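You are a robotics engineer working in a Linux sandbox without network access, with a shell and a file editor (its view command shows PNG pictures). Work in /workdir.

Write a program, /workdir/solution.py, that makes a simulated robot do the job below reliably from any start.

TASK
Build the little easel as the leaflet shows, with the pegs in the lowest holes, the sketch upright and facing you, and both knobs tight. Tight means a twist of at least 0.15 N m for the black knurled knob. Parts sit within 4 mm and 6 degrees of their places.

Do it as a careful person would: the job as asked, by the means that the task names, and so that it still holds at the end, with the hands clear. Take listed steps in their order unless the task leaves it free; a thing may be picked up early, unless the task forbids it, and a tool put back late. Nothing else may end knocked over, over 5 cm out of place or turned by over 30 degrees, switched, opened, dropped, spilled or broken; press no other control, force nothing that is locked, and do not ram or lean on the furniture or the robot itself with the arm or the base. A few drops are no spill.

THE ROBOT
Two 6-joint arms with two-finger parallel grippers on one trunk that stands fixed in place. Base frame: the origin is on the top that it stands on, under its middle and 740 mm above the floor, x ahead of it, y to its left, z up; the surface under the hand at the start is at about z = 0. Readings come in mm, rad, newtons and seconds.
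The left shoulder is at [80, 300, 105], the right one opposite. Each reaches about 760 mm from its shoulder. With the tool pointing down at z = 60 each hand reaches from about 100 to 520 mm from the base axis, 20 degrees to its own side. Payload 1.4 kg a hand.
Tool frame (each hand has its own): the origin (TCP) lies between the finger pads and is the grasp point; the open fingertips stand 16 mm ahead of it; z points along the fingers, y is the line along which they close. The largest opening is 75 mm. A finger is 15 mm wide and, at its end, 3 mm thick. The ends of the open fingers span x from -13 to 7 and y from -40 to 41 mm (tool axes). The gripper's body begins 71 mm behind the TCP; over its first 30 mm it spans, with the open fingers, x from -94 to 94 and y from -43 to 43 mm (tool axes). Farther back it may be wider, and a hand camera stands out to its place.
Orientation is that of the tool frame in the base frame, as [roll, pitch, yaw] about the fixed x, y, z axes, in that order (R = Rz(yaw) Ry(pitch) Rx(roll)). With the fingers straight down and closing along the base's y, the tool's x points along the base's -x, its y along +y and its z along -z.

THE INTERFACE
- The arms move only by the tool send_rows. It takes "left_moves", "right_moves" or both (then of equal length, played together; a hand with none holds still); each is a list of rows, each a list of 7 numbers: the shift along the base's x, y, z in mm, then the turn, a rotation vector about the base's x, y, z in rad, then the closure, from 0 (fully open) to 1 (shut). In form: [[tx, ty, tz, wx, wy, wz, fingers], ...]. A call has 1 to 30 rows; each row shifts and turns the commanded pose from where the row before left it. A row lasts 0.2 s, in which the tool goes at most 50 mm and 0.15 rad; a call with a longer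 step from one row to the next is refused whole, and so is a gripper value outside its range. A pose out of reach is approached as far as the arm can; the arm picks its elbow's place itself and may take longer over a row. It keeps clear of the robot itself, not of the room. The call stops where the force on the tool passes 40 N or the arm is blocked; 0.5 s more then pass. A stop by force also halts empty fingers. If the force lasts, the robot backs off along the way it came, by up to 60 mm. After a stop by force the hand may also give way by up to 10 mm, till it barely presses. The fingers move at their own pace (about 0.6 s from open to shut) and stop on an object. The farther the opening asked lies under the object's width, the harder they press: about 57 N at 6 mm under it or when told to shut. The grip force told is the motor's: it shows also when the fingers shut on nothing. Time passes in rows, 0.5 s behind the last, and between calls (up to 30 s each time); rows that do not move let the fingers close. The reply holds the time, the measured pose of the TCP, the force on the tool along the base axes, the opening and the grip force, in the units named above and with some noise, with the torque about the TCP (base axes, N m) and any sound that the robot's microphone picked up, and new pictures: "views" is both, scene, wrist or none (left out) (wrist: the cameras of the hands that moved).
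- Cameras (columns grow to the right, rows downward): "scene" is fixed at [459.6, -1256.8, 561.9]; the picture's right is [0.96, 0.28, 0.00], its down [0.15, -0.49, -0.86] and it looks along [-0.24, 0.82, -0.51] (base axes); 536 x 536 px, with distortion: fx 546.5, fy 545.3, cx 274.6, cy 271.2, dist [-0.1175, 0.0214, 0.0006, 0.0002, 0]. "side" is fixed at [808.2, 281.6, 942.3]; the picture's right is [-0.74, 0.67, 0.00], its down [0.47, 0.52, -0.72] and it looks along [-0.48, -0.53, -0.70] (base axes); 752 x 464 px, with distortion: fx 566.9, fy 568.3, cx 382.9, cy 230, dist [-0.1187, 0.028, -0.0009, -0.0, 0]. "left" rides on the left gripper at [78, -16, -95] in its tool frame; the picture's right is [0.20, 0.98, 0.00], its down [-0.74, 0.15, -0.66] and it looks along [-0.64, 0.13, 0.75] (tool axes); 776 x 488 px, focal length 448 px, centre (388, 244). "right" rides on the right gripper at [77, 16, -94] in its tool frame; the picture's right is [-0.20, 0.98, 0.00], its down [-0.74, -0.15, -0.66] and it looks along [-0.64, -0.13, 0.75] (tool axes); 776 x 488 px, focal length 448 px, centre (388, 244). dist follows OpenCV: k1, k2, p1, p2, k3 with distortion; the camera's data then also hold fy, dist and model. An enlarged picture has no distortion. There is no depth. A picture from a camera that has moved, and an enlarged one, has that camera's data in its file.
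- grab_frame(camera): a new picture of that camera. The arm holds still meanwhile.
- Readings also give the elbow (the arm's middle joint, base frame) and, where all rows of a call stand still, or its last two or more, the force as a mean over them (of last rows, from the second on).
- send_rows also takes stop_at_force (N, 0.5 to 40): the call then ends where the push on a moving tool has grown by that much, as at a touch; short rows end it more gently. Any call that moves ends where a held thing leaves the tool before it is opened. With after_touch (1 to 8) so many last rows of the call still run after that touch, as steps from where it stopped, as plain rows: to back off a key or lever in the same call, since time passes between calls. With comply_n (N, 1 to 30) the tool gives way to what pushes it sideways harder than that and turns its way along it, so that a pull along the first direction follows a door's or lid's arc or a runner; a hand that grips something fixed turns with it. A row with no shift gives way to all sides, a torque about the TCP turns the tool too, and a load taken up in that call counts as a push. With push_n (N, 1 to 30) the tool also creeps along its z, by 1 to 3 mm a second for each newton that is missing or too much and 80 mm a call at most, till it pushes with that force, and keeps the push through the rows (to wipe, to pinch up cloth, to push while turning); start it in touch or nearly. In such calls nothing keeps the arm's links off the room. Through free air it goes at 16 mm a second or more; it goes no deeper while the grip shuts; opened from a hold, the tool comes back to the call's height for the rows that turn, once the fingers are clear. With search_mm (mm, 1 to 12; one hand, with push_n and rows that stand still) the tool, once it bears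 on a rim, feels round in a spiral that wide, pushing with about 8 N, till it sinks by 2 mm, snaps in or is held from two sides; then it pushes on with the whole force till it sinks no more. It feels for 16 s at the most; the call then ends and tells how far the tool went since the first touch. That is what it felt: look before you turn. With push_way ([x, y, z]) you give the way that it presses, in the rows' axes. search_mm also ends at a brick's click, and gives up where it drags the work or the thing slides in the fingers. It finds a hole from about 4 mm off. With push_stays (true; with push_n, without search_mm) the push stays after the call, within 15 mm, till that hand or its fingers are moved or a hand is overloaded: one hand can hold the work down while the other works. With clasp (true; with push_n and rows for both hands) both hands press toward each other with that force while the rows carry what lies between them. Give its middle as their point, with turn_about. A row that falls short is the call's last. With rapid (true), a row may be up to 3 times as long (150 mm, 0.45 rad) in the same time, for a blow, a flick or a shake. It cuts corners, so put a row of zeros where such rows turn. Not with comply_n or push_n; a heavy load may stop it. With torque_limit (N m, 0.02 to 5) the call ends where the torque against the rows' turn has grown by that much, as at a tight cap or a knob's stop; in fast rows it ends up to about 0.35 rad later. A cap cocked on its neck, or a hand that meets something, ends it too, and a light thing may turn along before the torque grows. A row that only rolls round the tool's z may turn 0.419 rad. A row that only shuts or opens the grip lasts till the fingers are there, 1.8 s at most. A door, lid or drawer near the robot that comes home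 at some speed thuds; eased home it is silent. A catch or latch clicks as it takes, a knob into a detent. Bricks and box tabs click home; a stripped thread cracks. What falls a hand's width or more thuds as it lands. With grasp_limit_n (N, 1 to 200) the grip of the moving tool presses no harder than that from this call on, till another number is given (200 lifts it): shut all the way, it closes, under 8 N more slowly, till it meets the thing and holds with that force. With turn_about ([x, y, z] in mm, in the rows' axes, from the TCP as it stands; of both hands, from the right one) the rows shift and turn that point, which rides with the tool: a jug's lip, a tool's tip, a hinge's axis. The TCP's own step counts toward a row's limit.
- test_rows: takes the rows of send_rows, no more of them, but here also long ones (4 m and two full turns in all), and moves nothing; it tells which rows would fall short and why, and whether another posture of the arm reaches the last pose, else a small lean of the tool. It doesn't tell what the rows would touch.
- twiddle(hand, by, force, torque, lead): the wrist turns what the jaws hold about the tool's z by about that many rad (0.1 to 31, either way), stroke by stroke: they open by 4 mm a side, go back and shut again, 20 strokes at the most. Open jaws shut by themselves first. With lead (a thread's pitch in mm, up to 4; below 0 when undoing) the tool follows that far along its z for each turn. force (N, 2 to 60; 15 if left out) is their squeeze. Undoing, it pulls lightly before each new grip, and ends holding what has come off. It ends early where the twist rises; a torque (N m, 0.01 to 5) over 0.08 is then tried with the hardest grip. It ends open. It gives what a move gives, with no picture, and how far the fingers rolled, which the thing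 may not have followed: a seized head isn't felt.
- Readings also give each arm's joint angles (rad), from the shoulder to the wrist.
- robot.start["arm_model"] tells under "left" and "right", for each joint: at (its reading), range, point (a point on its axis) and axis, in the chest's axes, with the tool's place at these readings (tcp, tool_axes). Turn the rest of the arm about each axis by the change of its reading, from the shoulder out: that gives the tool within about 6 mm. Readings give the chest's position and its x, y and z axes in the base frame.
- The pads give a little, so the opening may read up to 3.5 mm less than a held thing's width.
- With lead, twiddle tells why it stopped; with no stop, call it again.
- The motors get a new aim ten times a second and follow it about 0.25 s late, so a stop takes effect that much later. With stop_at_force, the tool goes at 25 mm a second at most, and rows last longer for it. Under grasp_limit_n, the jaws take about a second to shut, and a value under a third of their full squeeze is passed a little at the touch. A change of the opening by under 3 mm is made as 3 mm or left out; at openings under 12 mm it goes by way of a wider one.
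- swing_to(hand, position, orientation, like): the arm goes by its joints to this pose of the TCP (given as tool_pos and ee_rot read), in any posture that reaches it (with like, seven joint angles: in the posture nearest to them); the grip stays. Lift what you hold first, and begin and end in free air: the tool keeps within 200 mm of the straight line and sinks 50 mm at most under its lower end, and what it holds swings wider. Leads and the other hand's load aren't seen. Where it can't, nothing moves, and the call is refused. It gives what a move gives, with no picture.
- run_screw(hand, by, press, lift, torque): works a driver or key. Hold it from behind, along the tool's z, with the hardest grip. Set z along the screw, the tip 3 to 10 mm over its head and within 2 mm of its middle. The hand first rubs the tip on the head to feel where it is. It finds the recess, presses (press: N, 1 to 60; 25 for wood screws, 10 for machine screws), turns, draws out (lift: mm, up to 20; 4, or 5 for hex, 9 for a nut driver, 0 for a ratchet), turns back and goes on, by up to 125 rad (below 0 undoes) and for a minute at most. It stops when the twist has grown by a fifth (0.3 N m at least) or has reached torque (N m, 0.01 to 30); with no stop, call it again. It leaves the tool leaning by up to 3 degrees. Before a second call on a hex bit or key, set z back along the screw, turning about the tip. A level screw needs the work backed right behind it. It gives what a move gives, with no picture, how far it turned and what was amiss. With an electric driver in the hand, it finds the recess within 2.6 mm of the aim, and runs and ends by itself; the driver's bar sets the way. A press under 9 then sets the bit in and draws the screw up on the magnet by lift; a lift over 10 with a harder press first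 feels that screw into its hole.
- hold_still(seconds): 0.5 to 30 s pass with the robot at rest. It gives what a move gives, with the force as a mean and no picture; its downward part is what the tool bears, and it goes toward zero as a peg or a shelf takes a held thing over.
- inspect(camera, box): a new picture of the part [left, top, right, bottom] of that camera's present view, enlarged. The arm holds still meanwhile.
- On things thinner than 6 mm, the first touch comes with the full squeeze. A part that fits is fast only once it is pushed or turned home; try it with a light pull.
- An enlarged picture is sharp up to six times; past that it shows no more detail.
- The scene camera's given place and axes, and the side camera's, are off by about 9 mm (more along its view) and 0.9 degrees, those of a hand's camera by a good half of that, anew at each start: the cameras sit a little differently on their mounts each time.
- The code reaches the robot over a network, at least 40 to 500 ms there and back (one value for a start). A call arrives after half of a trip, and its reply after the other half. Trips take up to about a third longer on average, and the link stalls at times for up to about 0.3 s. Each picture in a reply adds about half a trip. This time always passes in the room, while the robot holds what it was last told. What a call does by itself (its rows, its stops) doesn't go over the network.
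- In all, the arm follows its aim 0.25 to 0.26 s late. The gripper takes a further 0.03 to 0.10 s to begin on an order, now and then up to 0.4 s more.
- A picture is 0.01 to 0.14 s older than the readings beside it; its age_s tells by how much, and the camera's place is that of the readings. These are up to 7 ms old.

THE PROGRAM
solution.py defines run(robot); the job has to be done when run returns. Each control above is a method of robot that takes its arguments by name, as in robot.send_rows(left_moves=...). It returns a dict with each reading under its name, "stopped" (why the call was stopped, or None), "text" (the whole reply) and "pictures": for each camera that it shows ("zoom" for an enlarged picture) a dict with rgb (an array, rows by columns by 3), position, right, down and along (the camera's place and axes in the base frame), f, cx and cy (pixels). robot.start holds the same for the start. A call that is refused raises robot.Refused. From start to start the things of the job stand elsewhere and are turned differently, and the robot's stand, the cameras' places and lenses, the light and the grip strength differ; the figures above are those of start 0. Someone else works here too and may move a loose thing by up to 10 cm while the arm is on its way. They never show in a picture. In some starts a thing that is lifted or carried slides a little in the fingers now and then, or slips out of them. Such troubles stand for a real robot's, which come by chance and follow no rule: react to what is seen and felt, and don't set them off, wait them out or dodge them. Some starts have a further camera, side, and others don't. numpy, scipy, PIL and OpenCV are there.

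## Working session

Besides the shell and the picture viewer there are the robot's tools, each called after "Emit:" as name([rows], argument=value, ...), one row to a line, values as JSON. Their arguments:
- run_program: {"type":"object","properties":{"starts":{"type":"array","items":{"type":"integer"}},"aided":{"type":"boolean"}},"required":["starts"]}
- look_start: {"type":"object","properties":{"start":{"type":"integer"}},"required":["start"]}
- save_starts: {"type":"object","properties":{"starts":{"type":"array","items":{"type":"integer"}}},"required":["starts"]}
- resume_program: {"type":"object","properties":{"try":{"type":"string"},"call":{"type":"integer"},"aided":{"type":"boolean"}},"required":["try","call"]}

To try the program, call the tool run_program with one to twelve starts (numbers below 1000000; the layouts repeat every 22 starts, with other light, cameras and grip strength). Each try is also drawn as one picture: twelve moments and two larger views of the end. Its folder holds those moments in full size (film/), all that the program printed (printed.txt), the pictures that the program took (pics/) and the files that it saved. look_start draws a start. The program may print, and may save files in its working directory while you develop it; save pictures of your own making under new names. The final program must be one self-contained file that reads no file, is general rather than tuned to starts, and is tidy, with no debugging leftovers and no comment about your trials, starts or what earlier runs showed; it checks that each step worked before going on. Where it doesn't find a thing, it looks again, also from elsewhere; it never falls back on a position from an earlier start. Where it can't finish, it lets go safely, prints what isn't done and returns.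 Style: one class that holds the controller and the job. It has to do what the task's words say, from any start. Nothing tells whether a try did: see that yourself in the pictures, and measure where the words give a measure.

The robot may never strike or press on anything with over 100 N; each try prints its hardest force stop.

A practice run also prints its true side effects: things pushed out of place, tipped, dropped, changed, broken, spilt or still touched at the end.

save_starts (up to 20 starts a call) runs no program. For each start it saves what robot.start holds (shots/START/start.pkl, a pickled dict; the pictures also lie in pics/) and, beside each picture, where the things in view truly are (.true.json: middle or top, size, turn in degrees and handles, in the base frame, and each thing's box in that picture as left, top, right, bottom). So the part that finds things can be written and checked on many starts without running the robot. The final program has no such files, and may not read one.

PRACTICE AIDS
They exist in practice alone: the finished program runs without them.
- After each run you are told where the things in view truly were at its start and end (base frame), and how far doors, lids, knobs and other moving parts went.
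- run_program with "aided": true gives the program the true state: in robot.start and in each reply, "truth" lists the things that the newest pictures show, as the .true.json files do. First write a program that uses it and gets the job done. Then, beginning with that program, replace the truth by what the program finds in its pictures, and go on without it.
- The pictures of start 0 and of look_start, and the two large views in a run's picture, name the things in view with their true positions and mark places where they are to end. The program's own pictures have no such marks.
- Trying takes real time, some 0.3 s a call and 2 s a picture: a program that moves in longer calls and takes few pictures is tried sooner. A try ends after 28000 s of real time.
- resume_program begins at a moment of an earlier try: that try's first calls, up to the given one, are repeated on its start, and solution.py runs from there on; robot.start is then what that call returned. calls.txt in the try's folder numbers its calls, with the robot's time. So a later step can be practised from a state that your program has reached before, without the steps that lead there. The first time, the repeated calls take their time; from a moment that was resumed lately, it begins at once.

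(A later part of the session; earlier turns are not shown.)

```bash
cd /workdir && sed -n 1,330p core.py
```

```text
from contextlib import suppress
from itertools import pairwise, product
from things import *


class Setback(Exception):
    """A step did not go as it should."""


class Failure(Exception):
    """The job cannot be finished."""


class Core:
    def __init__(self, robot):
        self.robot = robot
        self.random = np.random.default_rng(1)
        self.closure = 0.0
        self.note(robot.start)
        self.aim = self.reading
        self.idle = frame(robot.start["left_tool_pos"], Rotation.from_euler("xyz", robot.start["left_ee_rot"]).as_matrix())
        names = PARTS + ["scene", "side", "right", "zero", "flex", "play"]
        self.slot = {name: slice(6 * i, 6 * i + 6) for i, name in enumerate(names)}
        self.cover = np.zeros((6 * len(names),) * 2)
        self.parent, self.local = {"hand": None}, {}
        pictures = robot.start["pictures"]
        self.mount = inv(self.reading) @ camera_pose(pictures["right"])
        self.believe("zero", None, np.zeros(6), np.radians([1.5] * 3 + [2.2] * 3))
        self.believe("flex", None, FLEX.copy(), np.radians([0.01, 0.06, 0.08, 0.25, 0.25, 0.3]))
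        self.believe("play", None, np.zeros(6), PLAY)
        self.believe("right", "hand", self.mount, spread(5, 0.6))
        self.lens = {name: {key: value for key, value in picture.items() if key != "rgb"} | {"size": picture["rgb"].shape}
                     for name, picture in pictures.items()}
        self.fixed = [name for name in ("scene", "side") if name in pictures]
        for name in self.fixed:
            self.believe(name, None, camera_pose(pictures[name]), spread([8, 8, 14], 0.9))
        self.lenience = 0.0
        self.lost = {name: None for name in PARTS if name not in STOWED}
        for name in PARTS:
            self.believe(name, "holder" if name in STOWED else None, STOWED.get(name, UNSEEN), spread([0.5, 0.5, 0.2], 1))

    # ------------------------------------------------------------ what is where
    # One Kalman filter holds the arm's errors, the cameras' places and every part's pose on its parent.

    def note(self, reply):
        self.reading = frame(reply["right_tool_pos"], Rotation.from_euler("xyz", reply["right_ee_rot"]).as_matrix())
        self.width = max(reply["right_gripper_width"], 0.0)
        return reply

    def believe(self, name, parent, value, doubt):
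        """Starts an estimate afresh, with deviations or a covariance for its doubt."""
        slot = self.slot[name]
        self.parent[name], self.local[name] = parent, value
        self.cover[slot, :] = self.cover[:, slot] = 0
        self.cover[slot, slot] = np.diag(doubt ** 2) if doubt.ndim == 1 else doubt

    def lay(self, name, T, mm, degrees):
        """Starts afresh the estimate of a thing that lies on the table."""
        self.believe(name, None, T, room_doubt(name, T, [mm, mm, 0.3], [0.1, 0.1, degrees]))

    def loosen(self, name, share=1.0):
        """Adds to a thing's doubt a share of how it may have moved unnoticed: slipped, been pushed or settled."""
        parent, T = self.parent[name], self.local[name]
        if parent == "hand":
            A = adjoint(inv(T)) * spread([4, 0.3, 4], [0.8, 6, 0.8])
            doubt = A @ A.T
        elif parent is None:
            doubt = room_doubt(name, T, [10, 10, 0.2], [0.1, 0.1, 5])
        else:
            doubt = np.diag(spread(*LOOSENESS.get(kind(name), ([0.7, 0.7, 3], 1.5))) ** 2)
        self.cover[self.slot[name], self.slot[name]] += share ** 2 * doubt

    def bend(self, q):
        """By how much the joints truly stand beyond their readings."""
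        return self.local["zero"] + self.local["play"] + self.local["flex"] * burden(q)

    def angles(self):
        q = joints(self.reading)
        return q + self.bend(q)

    def track(self, name):
        """A thing's pose in the room, and how it changes with the filter's state."""
        T, J = np.eye(4), np.zeros((6, len(self.cover)))
        if name is None:
            return T, J
        if name == "hand":
            q = self.angles()
            F = chain(q)
            near = inv(F[6]) @ F[:6]
            axes = near[np.arange(6), :3, AXES]
            J[:, self.slot["zero"]] = J[:, self.slot["play"]] = np.c_[cross(near[:, :3, 3], axes), axes].T
            J[:, self.slot["flex"]] = J[:, self.slot["zero"]] * burden(q)
            return F[6], J
        T, J = self.track(self.parent[name])
        J = adjoint(inv(self.local[name])) @ J
        J[:, self.slot[name]] += np.eye(6)
        return T @ self.local[name], J

    def pose(self, name):
        return self.track(name)[0]

    def relation(self, base, name):
        (A, JA), (B, JB) = self.track(base), self.track(name)
        T = inv(A) @ B
        return T, JB - adjoint(inv(T)) @ JA

    def attach(self, name, parent, alike=np.eye(4)):
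        """From now on the thing rides with this parent; alike turns its axes in a way that its shape does not show."""
        A = np.eye(len(self.cover))
        T, J = self.relation(parent, name)
        self.parent[name], self.local[name], A[self.slot[name]] = parent, T @ alike, adjoint(inv(alike)) @ J
        self.cover = A @ self.cover @ A.T

    def absorb(self, base, name, pose, info, pull=np.zeros(6)):
        """Takes in a measured pose of one thing seen from another."""
        applied = np.zeros(len(self.cover))
        for _ in range(3):
            T, H = self.relation(base, name)
            gain = self.cover @ H.T @ np.linalg.inv(np.eye(6) + info @ H @ self.cover @ H.T)
            step = gain @ (info @ (untwist(inv(T) @ pose) + H @ applied) + pull) - applied
            applied += step
            for key, value in self.local.items():
                change = step[self.slot[key]]
                self.local[key] = value + change if value.ndim == 1 else value @ twist(change)
        self.cover = self.cover - gain @ info @ H @ self.cover
        self.cover = (self.cover + self.cover.T) / 2

    def shake(self, before):
        """After a move, the joints' small play no longer is what it was."""
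        turned = np.degrees(np.abs(joints(before) - joints(self.reading)))
        keep = np.exp(-np.minimum(turned, 0.5) / 3 - turned / 20)
        slot = self.slot["play"]
        self.local["play"] = keep * self.local["play"]
        self.cover[slot, :] *= keep[:, None]
        self.cover[:, slot] *= keep
        self.cover[slot, slot] += np.diag((1 - keep ** 2) * PLAY ** 2)

    def known(self):
        return [name for name in PARTS if not any(self.rides(name, other) for other in self.lost)]

    def rides(self, name, carrier):
        return name is not None and (name == carrier or self.rides(self.parent[name], carrier))

    def load(self, carrier="hand"):
        """All that rides on a carrier, each thing after those that carry it."""
        riders = [name for name in PARTS if self.parent[name] == carrier]
        return [carrier] * (carrier != "hand") + [name for rider in riders for name in self.load(rider)]

    def bearer(self, name):
        """The thing on the table or in the hand that carries this one, or the thing itself."""
        return name if self.parent[name] in (None, "hand") else self.bearer(self.parent[name])

    def assembly(self, names):
        """The shape of several things together, in the first one's frame."""
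        return shape(SHAPES[kind(names[0])], *[placed(SHAPES[kind(name)], self.relation(names[0], name)[0]) for name in names[1:]])

    def outline(self, name):
        return apply(self.pose(name), WIRES[kind(name)])

    # ------------------------------------------------------------ seeing

    def screens(self, camera, skip):
        """The solids that may hide things from a camera, in the camera's frame."""
        F, eye = chain(self.angles()), inv(self.pose(camera))
        bodies = [(SHAPES[kind(name)]["solids"], self.pose(name)) for name in self.known() if name not in skip]
        bodies += [([planes], F[link] @ shift(y=side * self.width / 2)) for link, side, planes, _ in ARM[2 * (camera == "right"):]]
        return [planes for solids, T in bodies for planes in moved(solids, eye @ T)]

    def picture(self, camera, points=None):
        """A view from that camera, enlarged round these points of the room where that shows more."""
        lens = self.lens[camera]
        size = np.array(lens["size"][1::-1], float)
        zoom = 1.0
        if points is not None:
            seen = apply(inv(self.pose(camera)), points)
            ray = (seen[:, :2] / np.maximum(seen[:, 2:], 1)).clip(-1, 1)
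            ray *= 1 + (lens["dist"][0] if lens.get("dist") is not None else 0) * (ray ** 2).sum(1, keepdims=True)
            uv = (ray * lens["f"] + [lens["cx"], lens["cy"]]).clip(0, size)
            zoom = min(6.0, (size / (np.ptp(uv, axis=0) + 0.05 * lens["f"])).min(), seen[:, 2].mean() / lens["f"] / 0.2)
        if zoom < 1.3:
            picture = self.robot.grab_frame(camera=camera)["pictures"][camera]
        else:
            half = size / zoom / 2
            middle = np.clip((uv.min(0) + uv.max(0)) / 2, half, size - half)
            window = [int(round(value)) for value in np.r_[middle - half, middle + half]]
            picture = self.robot.inspect(camera=camera, box=window)["pictures"]["zoom"]
        view = make_view(picture) | {"camera": camera}
        if camera == "right":
            self.reading = view["pose"] @ inv(self.mount)
        return view

    def match(self, view, names, model=None, hint=0):
        """Fits things, as one, to a view from where they are believed to be; the hint is what a glance has told."""
        T, H = self.relation(view["camera"], names[0])
        cover = np.linalg.inv(np.linalg.inv(1.5 * H @ self.cover @ H.T + np.diag(spread(0.2, 0.06) ** 2)) + hint)
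        screens = [] if names == ["hand"] else self.screens(view["camera"], names)
        return fit(view, model or self.assembly(names), T, cover, screens)

    def accept(self, view, name, found, mm=0.15, degrees=0.1):
        """Takes in a fit, allowing for flaws of the model and the lens."""
        flaws, ray = np.diag(spread(mm, degrees) ** 2), inv(found["pose"])[:3, 3]
        flaws[:3, :3] += np.outer(ray, ray) * (0.2 / np.ptp(WIRES.get(kind(name), 100 * np.eye(3)), axis=0).max()) ** 2
        if name == "sketch" and abs(unit(ray)[0]) < 0.35:
            flaws += np.diag(spread([0, 8, 5], [4, 0, 0]) ** 2)  # seen edge on, it tells little of its place in its plane
        soften = np.linalg.inv(np.eye(6) + found["info"] @ flaws)
        self.absorb(view["camera"], name, found["pose"], soften @ found["info"], soften @ found["pull"])

    def orient(self, view):
        """Finds roughly how a view lies from all that it shows together, so that no thing is taken for its neighbour."""
        eye = inv(self.pose(view["camera"]))
        names = [name for name in self.known() if not self.rides(name, "hand") and name != "leaflet"
                 and in_picture(view, pixels(view, apply(eye, self.outline(name)))).mean() > 0.25]
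        if len(names) > 1:
            found = self.match(view, names)
            self.log("   orient", names, round(found["share"], 2), found["pieces"], round(found["odds"], 1))
            if found["share"] > 0.5 and found["pieces"] > 30:
                self.accept(view, names[0], found, 2.5, 0.6)

    def catch_up(self, view, name, found):
        """Seeks a thing that fits badly farther off, first alone and then with what carries it."""
        needed = max(0.7, found["share"] + (-0.02 if found["odds"] > 4 else 0.12))
        for thing, share in ((name, 1), (self.bearer(name), 2)):
            if thing != "holder":
                cover = self.cover.copy()
                self.loosen(thing, share)
                wider = self.match(view, self.load(thing))
                moved_by = max(gap(wider["pose"], self.relation(view["camera"], thing)[0]))
                if wider["pieces"] >= 14 and wider["share"] > needed and moved_by > 2 * (share - 1):
                    self.log("   wider", thing, share, round(moved_by, 1))
                    if thing == name:
                        return wider
                    self.accept(view, thing, wider)
                    return self.match(view, [name])
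                self.cover = cover
        return found

    def study(self, view, names):
        """Refines the named things from a view. Gives the share of its edges that each shows, unless it is hidden."""
        shares = {}
        for name in names:
            found = self.match(view, [name])
            if found["pieces"] >= 10 and (found["share"] < 0.8 or found["odds"] > 4):
                found = self.catch_up(view, name, found)
            self.trace(view, name, found)
            if found["pieces"] >= 10 or found["share"] > 0.8:
                shares[name] = found["share"] * (found["odds"] < 5.5)
                if shares[name] > SEEN:
                    self.accept(view, name, found)
        return shares

    def look(self, names, camera="right", points=None):
        return self.study(self.picture(camera, points), names)

    def hidden(self, view, name):
        """The pixels that the arm and the other known things cover."""
        F, eye = chain(self.angles()), inv(self.pose(view["camera"]))
        clouds = [apply(eye, self.outline(other)) for other in self.known() if not self.rides(other, name)]
        clouds += [apply(eye @ F[link], points + Y * side * self.width / 2)
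                   for link, side, _, points in ARM[2 * (view["camera"] == "right"):]]
        mask = np.zeros(view["rgb"].shape[:2], np.uint8)
        for points in clouds:
            if (points[:, 2] > 10).sum() > 2:
                cv2.fillConvexPoly(mask, cv2.convexHull(pixels(view, points[points[:, 2] > 10]).astype(np.int32)), 1)
        return mask > 0

    def glance(self, view, name, rest):
        """The likeliest poses, by colour alone, of a thing that rests on the table in this way.

        Each comes after its score, and with the turn that puts it the other way round and the share of it in view."""
        eye, hidden = inv(self.pose(view["camera"])), self.hidden(view, name)
        points = apply(rest, wire(SHAPES[kind(name)]["body"]))
        middle, cell = np.r_[(points.min(0) + points.max(0))[:2] / 2, 0], 4.0
        table = np.moveaxis(np.mgrid[-200:820:cell, -1000:350:cell, 0:1], 0, 3)[:, :, 0]
        holder = self.pose("holder")
        ahead, top = apply(inv(holder), table)[..., 0], min(points[:, 2].max(), 20)
        tint = np.dstack([tints(view["rgb"]), ~hidden]).astype(np.float32)
        high, low = (cv2.remap(tint, pixels(view, apply(eye, table + height * Z)).astype(np.float32), None, cv2.INTER_LINEAR)
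                     for height in (top, 0))
        inside = likeness(high, TINTS[kind(name)], 2 * self.lenience) * high[..., 3]
        around = np.maximum(*(likeness(level, TINTS["table"]) * level[..., 3] for level in (high, low)))
        near = cv2.blur(inside, (3, 3) if np.ptp(points, axis=0)[:2].min() < 40 else (11, 11))
        places = np.argwhere((near > 0.1) & (ahead > TABLE[0]) & (ahead < TABLE[1]))
        if not len(places):
            return
        score, headings = footprints(inside, around, places, (points - middle)[:, :2], heading(holder) + np.arange(-90, 90, 6), cell)
        places, whole, flip = table[tuple(places.T)], apply(rest, WIRES[kind(name)]), about(middle, turn(Z, 180))
        for _ in range(3):
            at = score.argmax()
            T = flat(*places[at, :2], headings[at]) @ frame(-middle)
            uv = pixels(view, apply(eye @ T, np.r_[whole, apply(flip, whole)]))
            shown = (~hidden[tuple(uv[in_picture(view, uv)].astype(int).T[::-1])]).sum() / len(uv)
            self.log("   glance", name, places[at, :2], headings[at], score[at].round(2), round(shown, 2))
            if shown > 0.35 and score[at] > 0.62 * shown:
                yield score[at], T @ rest, inv(rest) @ flip @ rest, shown
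            score[np.linalg.norm(places - places[at], axis=1) < 35] = 0

    def turn_best(self, view, name, flip):
        """Tries a thing both ways round, and on its other side where it may have rolled; gives each way's share."""
        rolls = (0, 90) if kind(name) == "upright" and self.calibrated else (0,)
        turns, shares = [way @ turn(Z, roll) for way in (np.eye(4), flip) for roll in rolls], []
        for T in turns:
            self.attach(name, None, T)
            shares.append(self.match(view, self.load(name))["share"])
            self.attach(name, None, inv(T))
        self.attach(name, None, turns[np.argmax(shares)])
        self.log("   turns", np.round(shares, 2))
        return np.reshape(shares, (2, -1)).max(1)

    def find(self, view, name):
        """Seeks a thing anywhere on the table in a view: by its colour, by its plain body, and then its way round.

        A sighting that leaves doubt is noted as the place where to look next."""
        before = self.cover.copy(), dict(self.local), dict(self.parent)
        guesses = [guess for rest in RESTS.get(kind(name), [np.eye(4)]) for guess in self.glance(view, name, rest)]
        whole = min(WHOLE.get(kind(name), 0.85), 0.7 if self.calibrated else 1) - self.lenience
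        for _, T, flip, shown in sorted(guesses, key=lambda guess: -guess[0])[:8]:
            self.lay(name, T, 80, 30)
            hint = np.linalg.inv(room_doubt(name, T, [5, 5, 30], [20, 20, 3]))
            found = self.match(view, self.load(name), SHAPES[kind(name)]["body"], hint)
            self.log("   body", name, round(found["share"], 2), found["pieces"], round(shown, 2))
            if found["share"] > 0.6:
                self.accept(view, name, found)
                shares = self.turn_best(view, name, flip)
                if (max(shares) > (0.84 if found["share"] > 0.97 else 0.9) - self.lenience and shown > whole
                        and (np.ptp(shares) > 0.08 or kind(name) in ("trough", "rail", "knob"))):
                    return self.study(view, [name]).get(name, 0) > SEEN
                if max(shares) > 0.72 and self.lost[name] is None:
                    self.lost[name] = self.outline(name).mean(0)
            self.cover, self.local, self.parent = before[0].copy(), dict(before[1]), dict(before[2])
        return False
```

```bash
cd /workdir && sed -n 330,580p core.py
```

```text
        return False

    def boards(self, view):
        """For each heading, the likeliest pose in a view of a light, printed board of the leaflet's size, with a score."""
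        blank = cv2.morphologyEx(view["rgb"], cv2.MORPH_CLOSE, np.ones((7, 7), np.uint8))
        paper = likeness(tints(blank), TINTS["leaflet"]).clip(0) * ~self.hidden(view, "leaflet")
        ink = (cv2.blur(paper * (view["rgb"].sum(2) < 0.75 * blank.sum(2)), (21, 21)) / 0.05).clip(0, 1)
        shade = np.pad(paper * (1 + ink), 1)
        across, up = np.linspace(-0.96, 0.96, 9), (0.03, 0.3, 0.6, 0.97)
        u, v = np.array([*product(across, up), *product(across, (-0.03, 1.03)), *product((-1.05, 1.05), up)]).T
        points = np.c_[96.5 - 151.5 * v, 210 * u, 265 * v.clip(0)]
        inside = (np.abs(u) < 1) & (np.abs(v - 0.5) < 0.5)
        weights = inside / inside.sum() - ~inside / (~inside).sum()
        holder, places = self.pose("holder"), np.mgrid[TABLE[0]:0:10, -900:0:10, 0:1].reshape(3, -1).T
        for yaw in range(-45, 46, 3):
            seen = apply(inv(self.pose(view["camera"])) @ holder, places[:, None] + apply(turn(Z, yaw), points))
            column, row = (pixels(view, seen) + 1.5).clip(0, np.subtract(shade.shape[::-1], 1)).astype(int).T
            scores = weights @ shade[row, column]
            yield scores.max(), holder @ flat(*places[scores.argmax(), :2], yaw), view

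    def find_leaflet(self):
        """Seeks the leaflet, which the arm has to keep clear of, with every camera."""
        guesses = [guess for camera in self.fixed + ["right"] for guess in self.boards(self.picture(camera))]
        before = self.cover.copy(), dict(self.local)
        for score, T, view in sorted(guesses, key=lambda guess: -guess[0])[:8]:
            self.lay("leaflet", T, 20, 4)
            found = self.match(view, ["leaflet"])
            self.log("   leaflet", view["camera"], T[:2, 3], round(score, 2), round(found["share"], 2))
            if score > 0.6 and found["share"] > 0.85:
                self.lost.pop("leaflet", None)
                return self.accept(view, "leaflet", found)
        self.cover, self.local = before

    def see_fingers(self, view):
        found = self.match(view, ["hand"], finger_outline(self.width))
        if found["share"] > 0.7:
            self.accept(view, "hand", found)

    # ------------------------------------------------------------ keeping clear

    def obstacles(self, skip=(), placed=None):
        """What the arm must keep clear of: (solids, lowest corner, highest corner) in the room's frame."""
        poses = {name: self.pose(name) for name in PARTS if not self.rides(name, "hand")} | (placed or {})
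        bodies = [(moved(SHAPES[kind(name)]["solids"], T), apply(T, WIRES[kind(name)]))
                  for name, T in poses.items() if name not in skip]
        bodies += [([hull(points)], points) for points in [*ROBOT, apply(self.pose("holder"), WALL)]]
        return [(solids, points.min(0), points.max(0)) for solids, points in bodies]

    def slack(self, q):
        """How far in degrees the joints, and their readings, are from the nearest limit."""
        zero = self.local["zero"]
        return np.degrees(np.minimum(q - LIMITS[0] - zero.clip(0), LIMITS[1] - q + zero.clip(None, 0)).min(-1))

    def clearance(self, q, obstacles, width, carried=np.zeros((0, 3)), far=40.0):
        """For each set of joint angles, how near the arm and what it carries come to anything, in mm."""
        F, read = chain(np.stack([np.atleast_2d(q), np.atleast_2d(q) - self.local["zero"]]))
        clouds = [(link, points + Y * side * width / 2) for link, side, _, points in ARM] + [(6, carried)]
        cloud = np.concatenate([points @ F[:, link, :3, :3].transpose(0, 2, 1) + F[:, link, None, :3, 3]
                                for link, points in clouds], axis=1)
        room = np.minimum(cloud[..., 2], far)
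        x, y, z = np.ascontiguousarray(cloud.reshape(-1, 3).T)
        for solids, low, high in obstacles:
            near = np.flatnonzero(np.abs(y - (low[1] + high[1]) / 2) < (high[1] - low[1]) / 2 + far)
            for values, i in ((z, 2), (x, 0)):
                near = near[np.abs(values[near] - (low[i] + high[i]) / 2) < (high[i] - low[i]) / 2 + far]
            for planes in solids if len(near) else ():
                distance = (planes[:, :3] @ cloud.reshape(-1, 3)[near].T - planes[:, 3:]).max(0)
                room.flat[near] = np.minimum(room.flat[near], distance)
        return np.minimum(room.min(1), self_room(read, width, carried, self.idle))

    def strain(self, poses, obstacles=None, width=0.0, cost=0.0):
        """A cost for each row of tool poses, which grows near joint limits and obstacles; inf where one is impossible."""
        q = joints(poses)
        free = self.slack(q).min(-1)
        cost = cost + np.where(free > 2.5, 0.12 * np.clip(14 - free, 0, None), np.inf)
        if obstacles is not None:
            room = np.full(len(cost), 12.0)
            for angles, opening in zip(q.transpose(1, 0, 2), np.broadcast_to(width, q.shape[1])):
                index = np.flatnonzero(np.isfinite(cost) & (room > 1.5))
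                for part in np.array_split(index, len(index) // 60 + 1) if len(index) else ():
                    room[part] = np.minimum(room[part], self.clearance(angles[part], obstacles, opening, far=12.0))
            cost = cost + np.where(room > 1.5, 5 / room.clip(1), np.inf)
        return cost

    def carried(self):
        return np.concatenate([np.zeros((0, 3))] + [apply(self.relation("hand", name)[0], WIRES[kind(name)])
                                                    for name in self.load()])

    def route(self, goal, margin):
        """Joint angles that lead to the goal's and keep clear of everything."""
        obstacles, carried = self.obstacles(), self.carried()
        width = max(self.width, 75 * (1 - self.closure))
        ends = np.array([self.angles(), goal])
        room = self.clearance(ends, obstacles, width, carried)
        lever = np.array([420, 400, 330, 230, 180, 110])

        def spare(q):
            away = np.linalg.norm((q[:, None] - ends) * lever, axis=2)
            needed = np.minimum(margin, (np.minimum(room - 1.5, 0.75 * room) + 0.12 * away).min(1))
            return self.clearance(q, obstacles, width, carried) - needed

        def extend(a, b):
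            """How far toward b the way from a is free."""
            q = np.linspace(a, b, int(np.linalg.norm((b - a) * lever) / 16) + 2)
            for first in range(1, len(q), 12):
                blocked = np.flatnonzero(spare(q[first:first + 12]) < 0)
                if len(blocked):
                    return q[max(first + blocked[0] - 2, 0)]
            return b

        T = chain(ends)[:, 6]
        targets = [joints(shift(z=up) @ T[end] @ shift(z=-back)) for up, back in ((40, 0), (0, 45), (70, 45)) for end in (0, 1)]
        trees, path = [[[ends[0]]], [[ends[1]]]], list(ends) if (extend(*ends) == goal).all() else None
        for attempt in range(0 if path else 700):
            margin = max(margin - 0.1 * (attempt > 80), 10)
            lift = self.random.normal(size=6) * [0.5, 0.7, 0.7, 1, 0.7, 1] - [0, 0.7, 0.7, 0.7, 0, 0]
            target = ends[0] + self.random.uniform() * (goal - ends[0]) + min(0.2 + attempt / 100, 0.8) * lift
            target = np.clip(targets[attempt] if attempt < len(targets) else target, LIMITS[0] + 0.1, LIMITS[1] - 0.1)
            for tree in (trees[attempt % 2], trees[1 - attempt % 2]):
                branch = min(tree, key=lambda branch: np.linalg.norm((branch[-1] - target) * lever))
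                target = extend(branch[-1], target)
                tree.append(branch + [target])
            if (trees[0][-1][-1] == trees[1][-1][-1]).all():
                path = trees[0][-1] + trees[1][-1][-2::-1]
                break
        if not path:
            raise Setback("the arm finds no free way")
        for attempt in range(30 if len(path) > 2 else 0):
            length = np.r_[0, np.linalg.norm(np.diff(path, axis=0) * lever, axis=1).cumsum()]
            places = length[np.sort(self.random.choice(len(path), 2, False))] if attempt % 3 else np.sort(self.random.uniform(0, length[-1], 2))
            a, b = np.array([np.interp(places, length, column) for column in np.transpose(path)]).T
            if np.linalg.norm((b - a) * lever) < np.ptp(places) - 8 and (extend(a, b) == b).all():
                path = [q for q, at in zip(path, length) if at < places[0]] + [a, b] + [q for q, at in zip(path, length) if at > places[1]]
        return path

    def viewpoint(self, points, toward, skip):
        """A pose of the tool from which its camera sees these points well, from about that direction."""
        count, middle = 3500, (points.min(0) + points.max(0)) / 2
        distance = 150 + 0.6 * np.ptp(points, axis=0).max()
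        back = 0.45 * self.random.normal(size=(count, 3))
        back += np.where(np.arange(count)[:, None] % 3, unit(toward), 0.6 * unit(STAND - middle) + Z)
        back /= np.linalg.norm(back, axis=1)[:, None]
        right = cross(self.random.normal(size=(count, 3)), back)
        right /= np.linalg.norm(right, axis=1)[:, None]
        C = np.tile(np.eye(4), (count, 1, 1))
        stretch = np.exp(self.random.uniform(-0.16, 0.65, count))
        C[:, :3] = np.stack([right, cross(right, back), -back, middle + back * distance * stretch[:, None]], axis=2)
        C = C @ turn(X, -9)
        q = joints(C @ inv(self.local["right"]))
        cost = (np.abs(q - self.angles()) @ [1.5, 1, 1, 0.7, 0.7, 0.5] * 0.12 + 2.5 * (1 - back @ unit(toward))
                + 0.8 * np.abs(np.log(stretch)) + np.where(self.slack(q) > 6, 0, np.inf))
        best, order = [], np.argsort(cost)[:np.isfinite(cost).sum()]
        for part in np.array_split(order, len(order) // 40 + 1):
            if len(best) < 24 and len(part):
                room = self.clearance(q[part], self.obstacles(), self.width, self.carried())
                cost[part] += 0.1 * (40 - room)
                best += list(part[room > 18])
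        if not best:
            raise Setback("the hand finds no place to look from")
        screens = [planes for solids, _, _ in self.obstacles(skip) for planes in solids]
        hidden = [behind(points[::len(points) // 60 + 1], C[i, :3, 3], screens, 1.0).mean() for i in best]
        return chain(q[best[np.argmin(cost[best] + 2 * np.array(hidden))]])[6]

    # ------------------------------------------------------------ moving
    # self.aim is what the tool's pose would read if nothing held the arm back.

    def as_read(self, T):
        """What the tool's pose reads when it truly is this one, or as near as the joints allow."""
        q = joints(T)
        return chain(np.clip(q - self.bend(q), LIMITS[0] + 0.01, LIMITS[1] - 0.01))[6]

    def send(self, poses, pace, rest=1, **options):
        """Moves the aim through these poses, by no more than the pace in mm a row; tells why it was stopped."""
        rows, before = [], self.reading
        for pose in poses:
            step = np.r_[pose[:3, 3] - self.aim[:3, 3], rotvec(pose @ inv(self.aim))]
            count = int(max(np.linalg.norm(step[:3]) / pace, np.linalg.norm(step[3:]) / min(0.14, pace / 150))) + 1
            rows += [[*map(float, step / count), self.closure]] * count
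            self.aim = pose
        rows += [[0.0] * 6 + [self.closure]] * rest
        for first in range(0, len(rows), 30):
            reply = self.note(self.robot.send_rows(right_moves=rows[first:first + 30], **options))
            if reply["stopped"] or "out of reach" in reply["text"]:
                self.aim = self.reading
                break
        self.shake(before)
        return reply["stopped"]

    def travel(self, T, margin=22.0):
        """Goes to a pose by a free way."""
        if self.slack(joints(T)) < -2:
            raise Setback("a pose is out of the arm's reach")
        self.relax(25)
        nodes = self.route(joints(T), margin)
        q = np.concatenate([np.linspace(a, b, 10) for a, b in zip(nodes, nodes[1:])])
        F = chain(q)[:, 6]
        length = np.r_[0, np.cumsum([max(np.multiply(gap(A, B), (1, 6))) for A, B in zip(F, F[1:])])]
        share = np.linspace(0, 1, int(length[-1] / (26 if self.load() else 36)) + 3)[1:]
        places = length[-1] * (share - np.sin(2 * np.pi * share) / 14)
        poses = [self.as_read(T) for T in chain(np.array([np.interp(places, length, column) for column in q.T]).T)[:, 6]]
        self.aim = self.reading
        stopped = self.send(poses, 48)
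        if stopped or gap(self.reading, poses[-1])[0] > 30:
            raise Setback(f"the arm did not get there: {stopped or 'it is out of reach'}")

    def follow(self, poses, pace=15.0, **options):
        """Aims through these poses, whatever the tool may touch."""
        return self.send([self.as_read(T) for T in poses], pace, **options)

    def go(self, T, pace=15.0):
        """Goes straight to a pose from where the tool hangs free, as far as the joints allow."""
        self.relax(25)
        self.aim = self.reading
        poses = np.array([between(self.pose("hand"), T, share) for share in np.linspace(0, 1, 9)])
        slack = self.slack(joints(poses))
        self.follow([poses[slack > min(slack[0], 0) - 1.5][-1]], pace)

    def short_of(self, goal, back):
        """A pose within the joints' range, up to that far behind a goal, from which the tool can come in."""
        poses = np.array([shift(z=up * far) @ goal @ shift(z=-far) for far in (back, 0.7 * back) for up in (1 / 3, 0, -0.3)])
        return poses[np.minimum(self.slack(joints(poses)), 2).argmax()]

    def settle(self, T, within, tries=2, point=(0, 0, 0)):
        """Corrects till a point of the tool is where it would be in this pose."""
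        for _ in range(tries):
            now = self.pose("hand")
            if np.linalg.norm(apply(now, point) - apply(T, point)) < within and gap(now, T)[1] < within:
                break
            self.go(between(now, T, 0.75))
        self.aim = self.reading

    def relax(self, beyond=1.5):
        """Takes the aim back to where the tool is held, so that it does not spring away when it lets go."""
        if gap(self.aim, self.reading)[0] > beyond:
            self.send([self.reading], 8, rest=0)

    def spread_to(self, width):
        """Sets the opening in mm that the fingers take during the next move."""
        self.closure = float(np.clip(1 - width / 75, 0, 1))

    def grip(self, width, force=200):
        """Opens or shuts to a width in mm, with no more than a force in N."""
        self.spread_to(width)
        self.send([], 1, grasp_limit_n=force)
        return self.width
```

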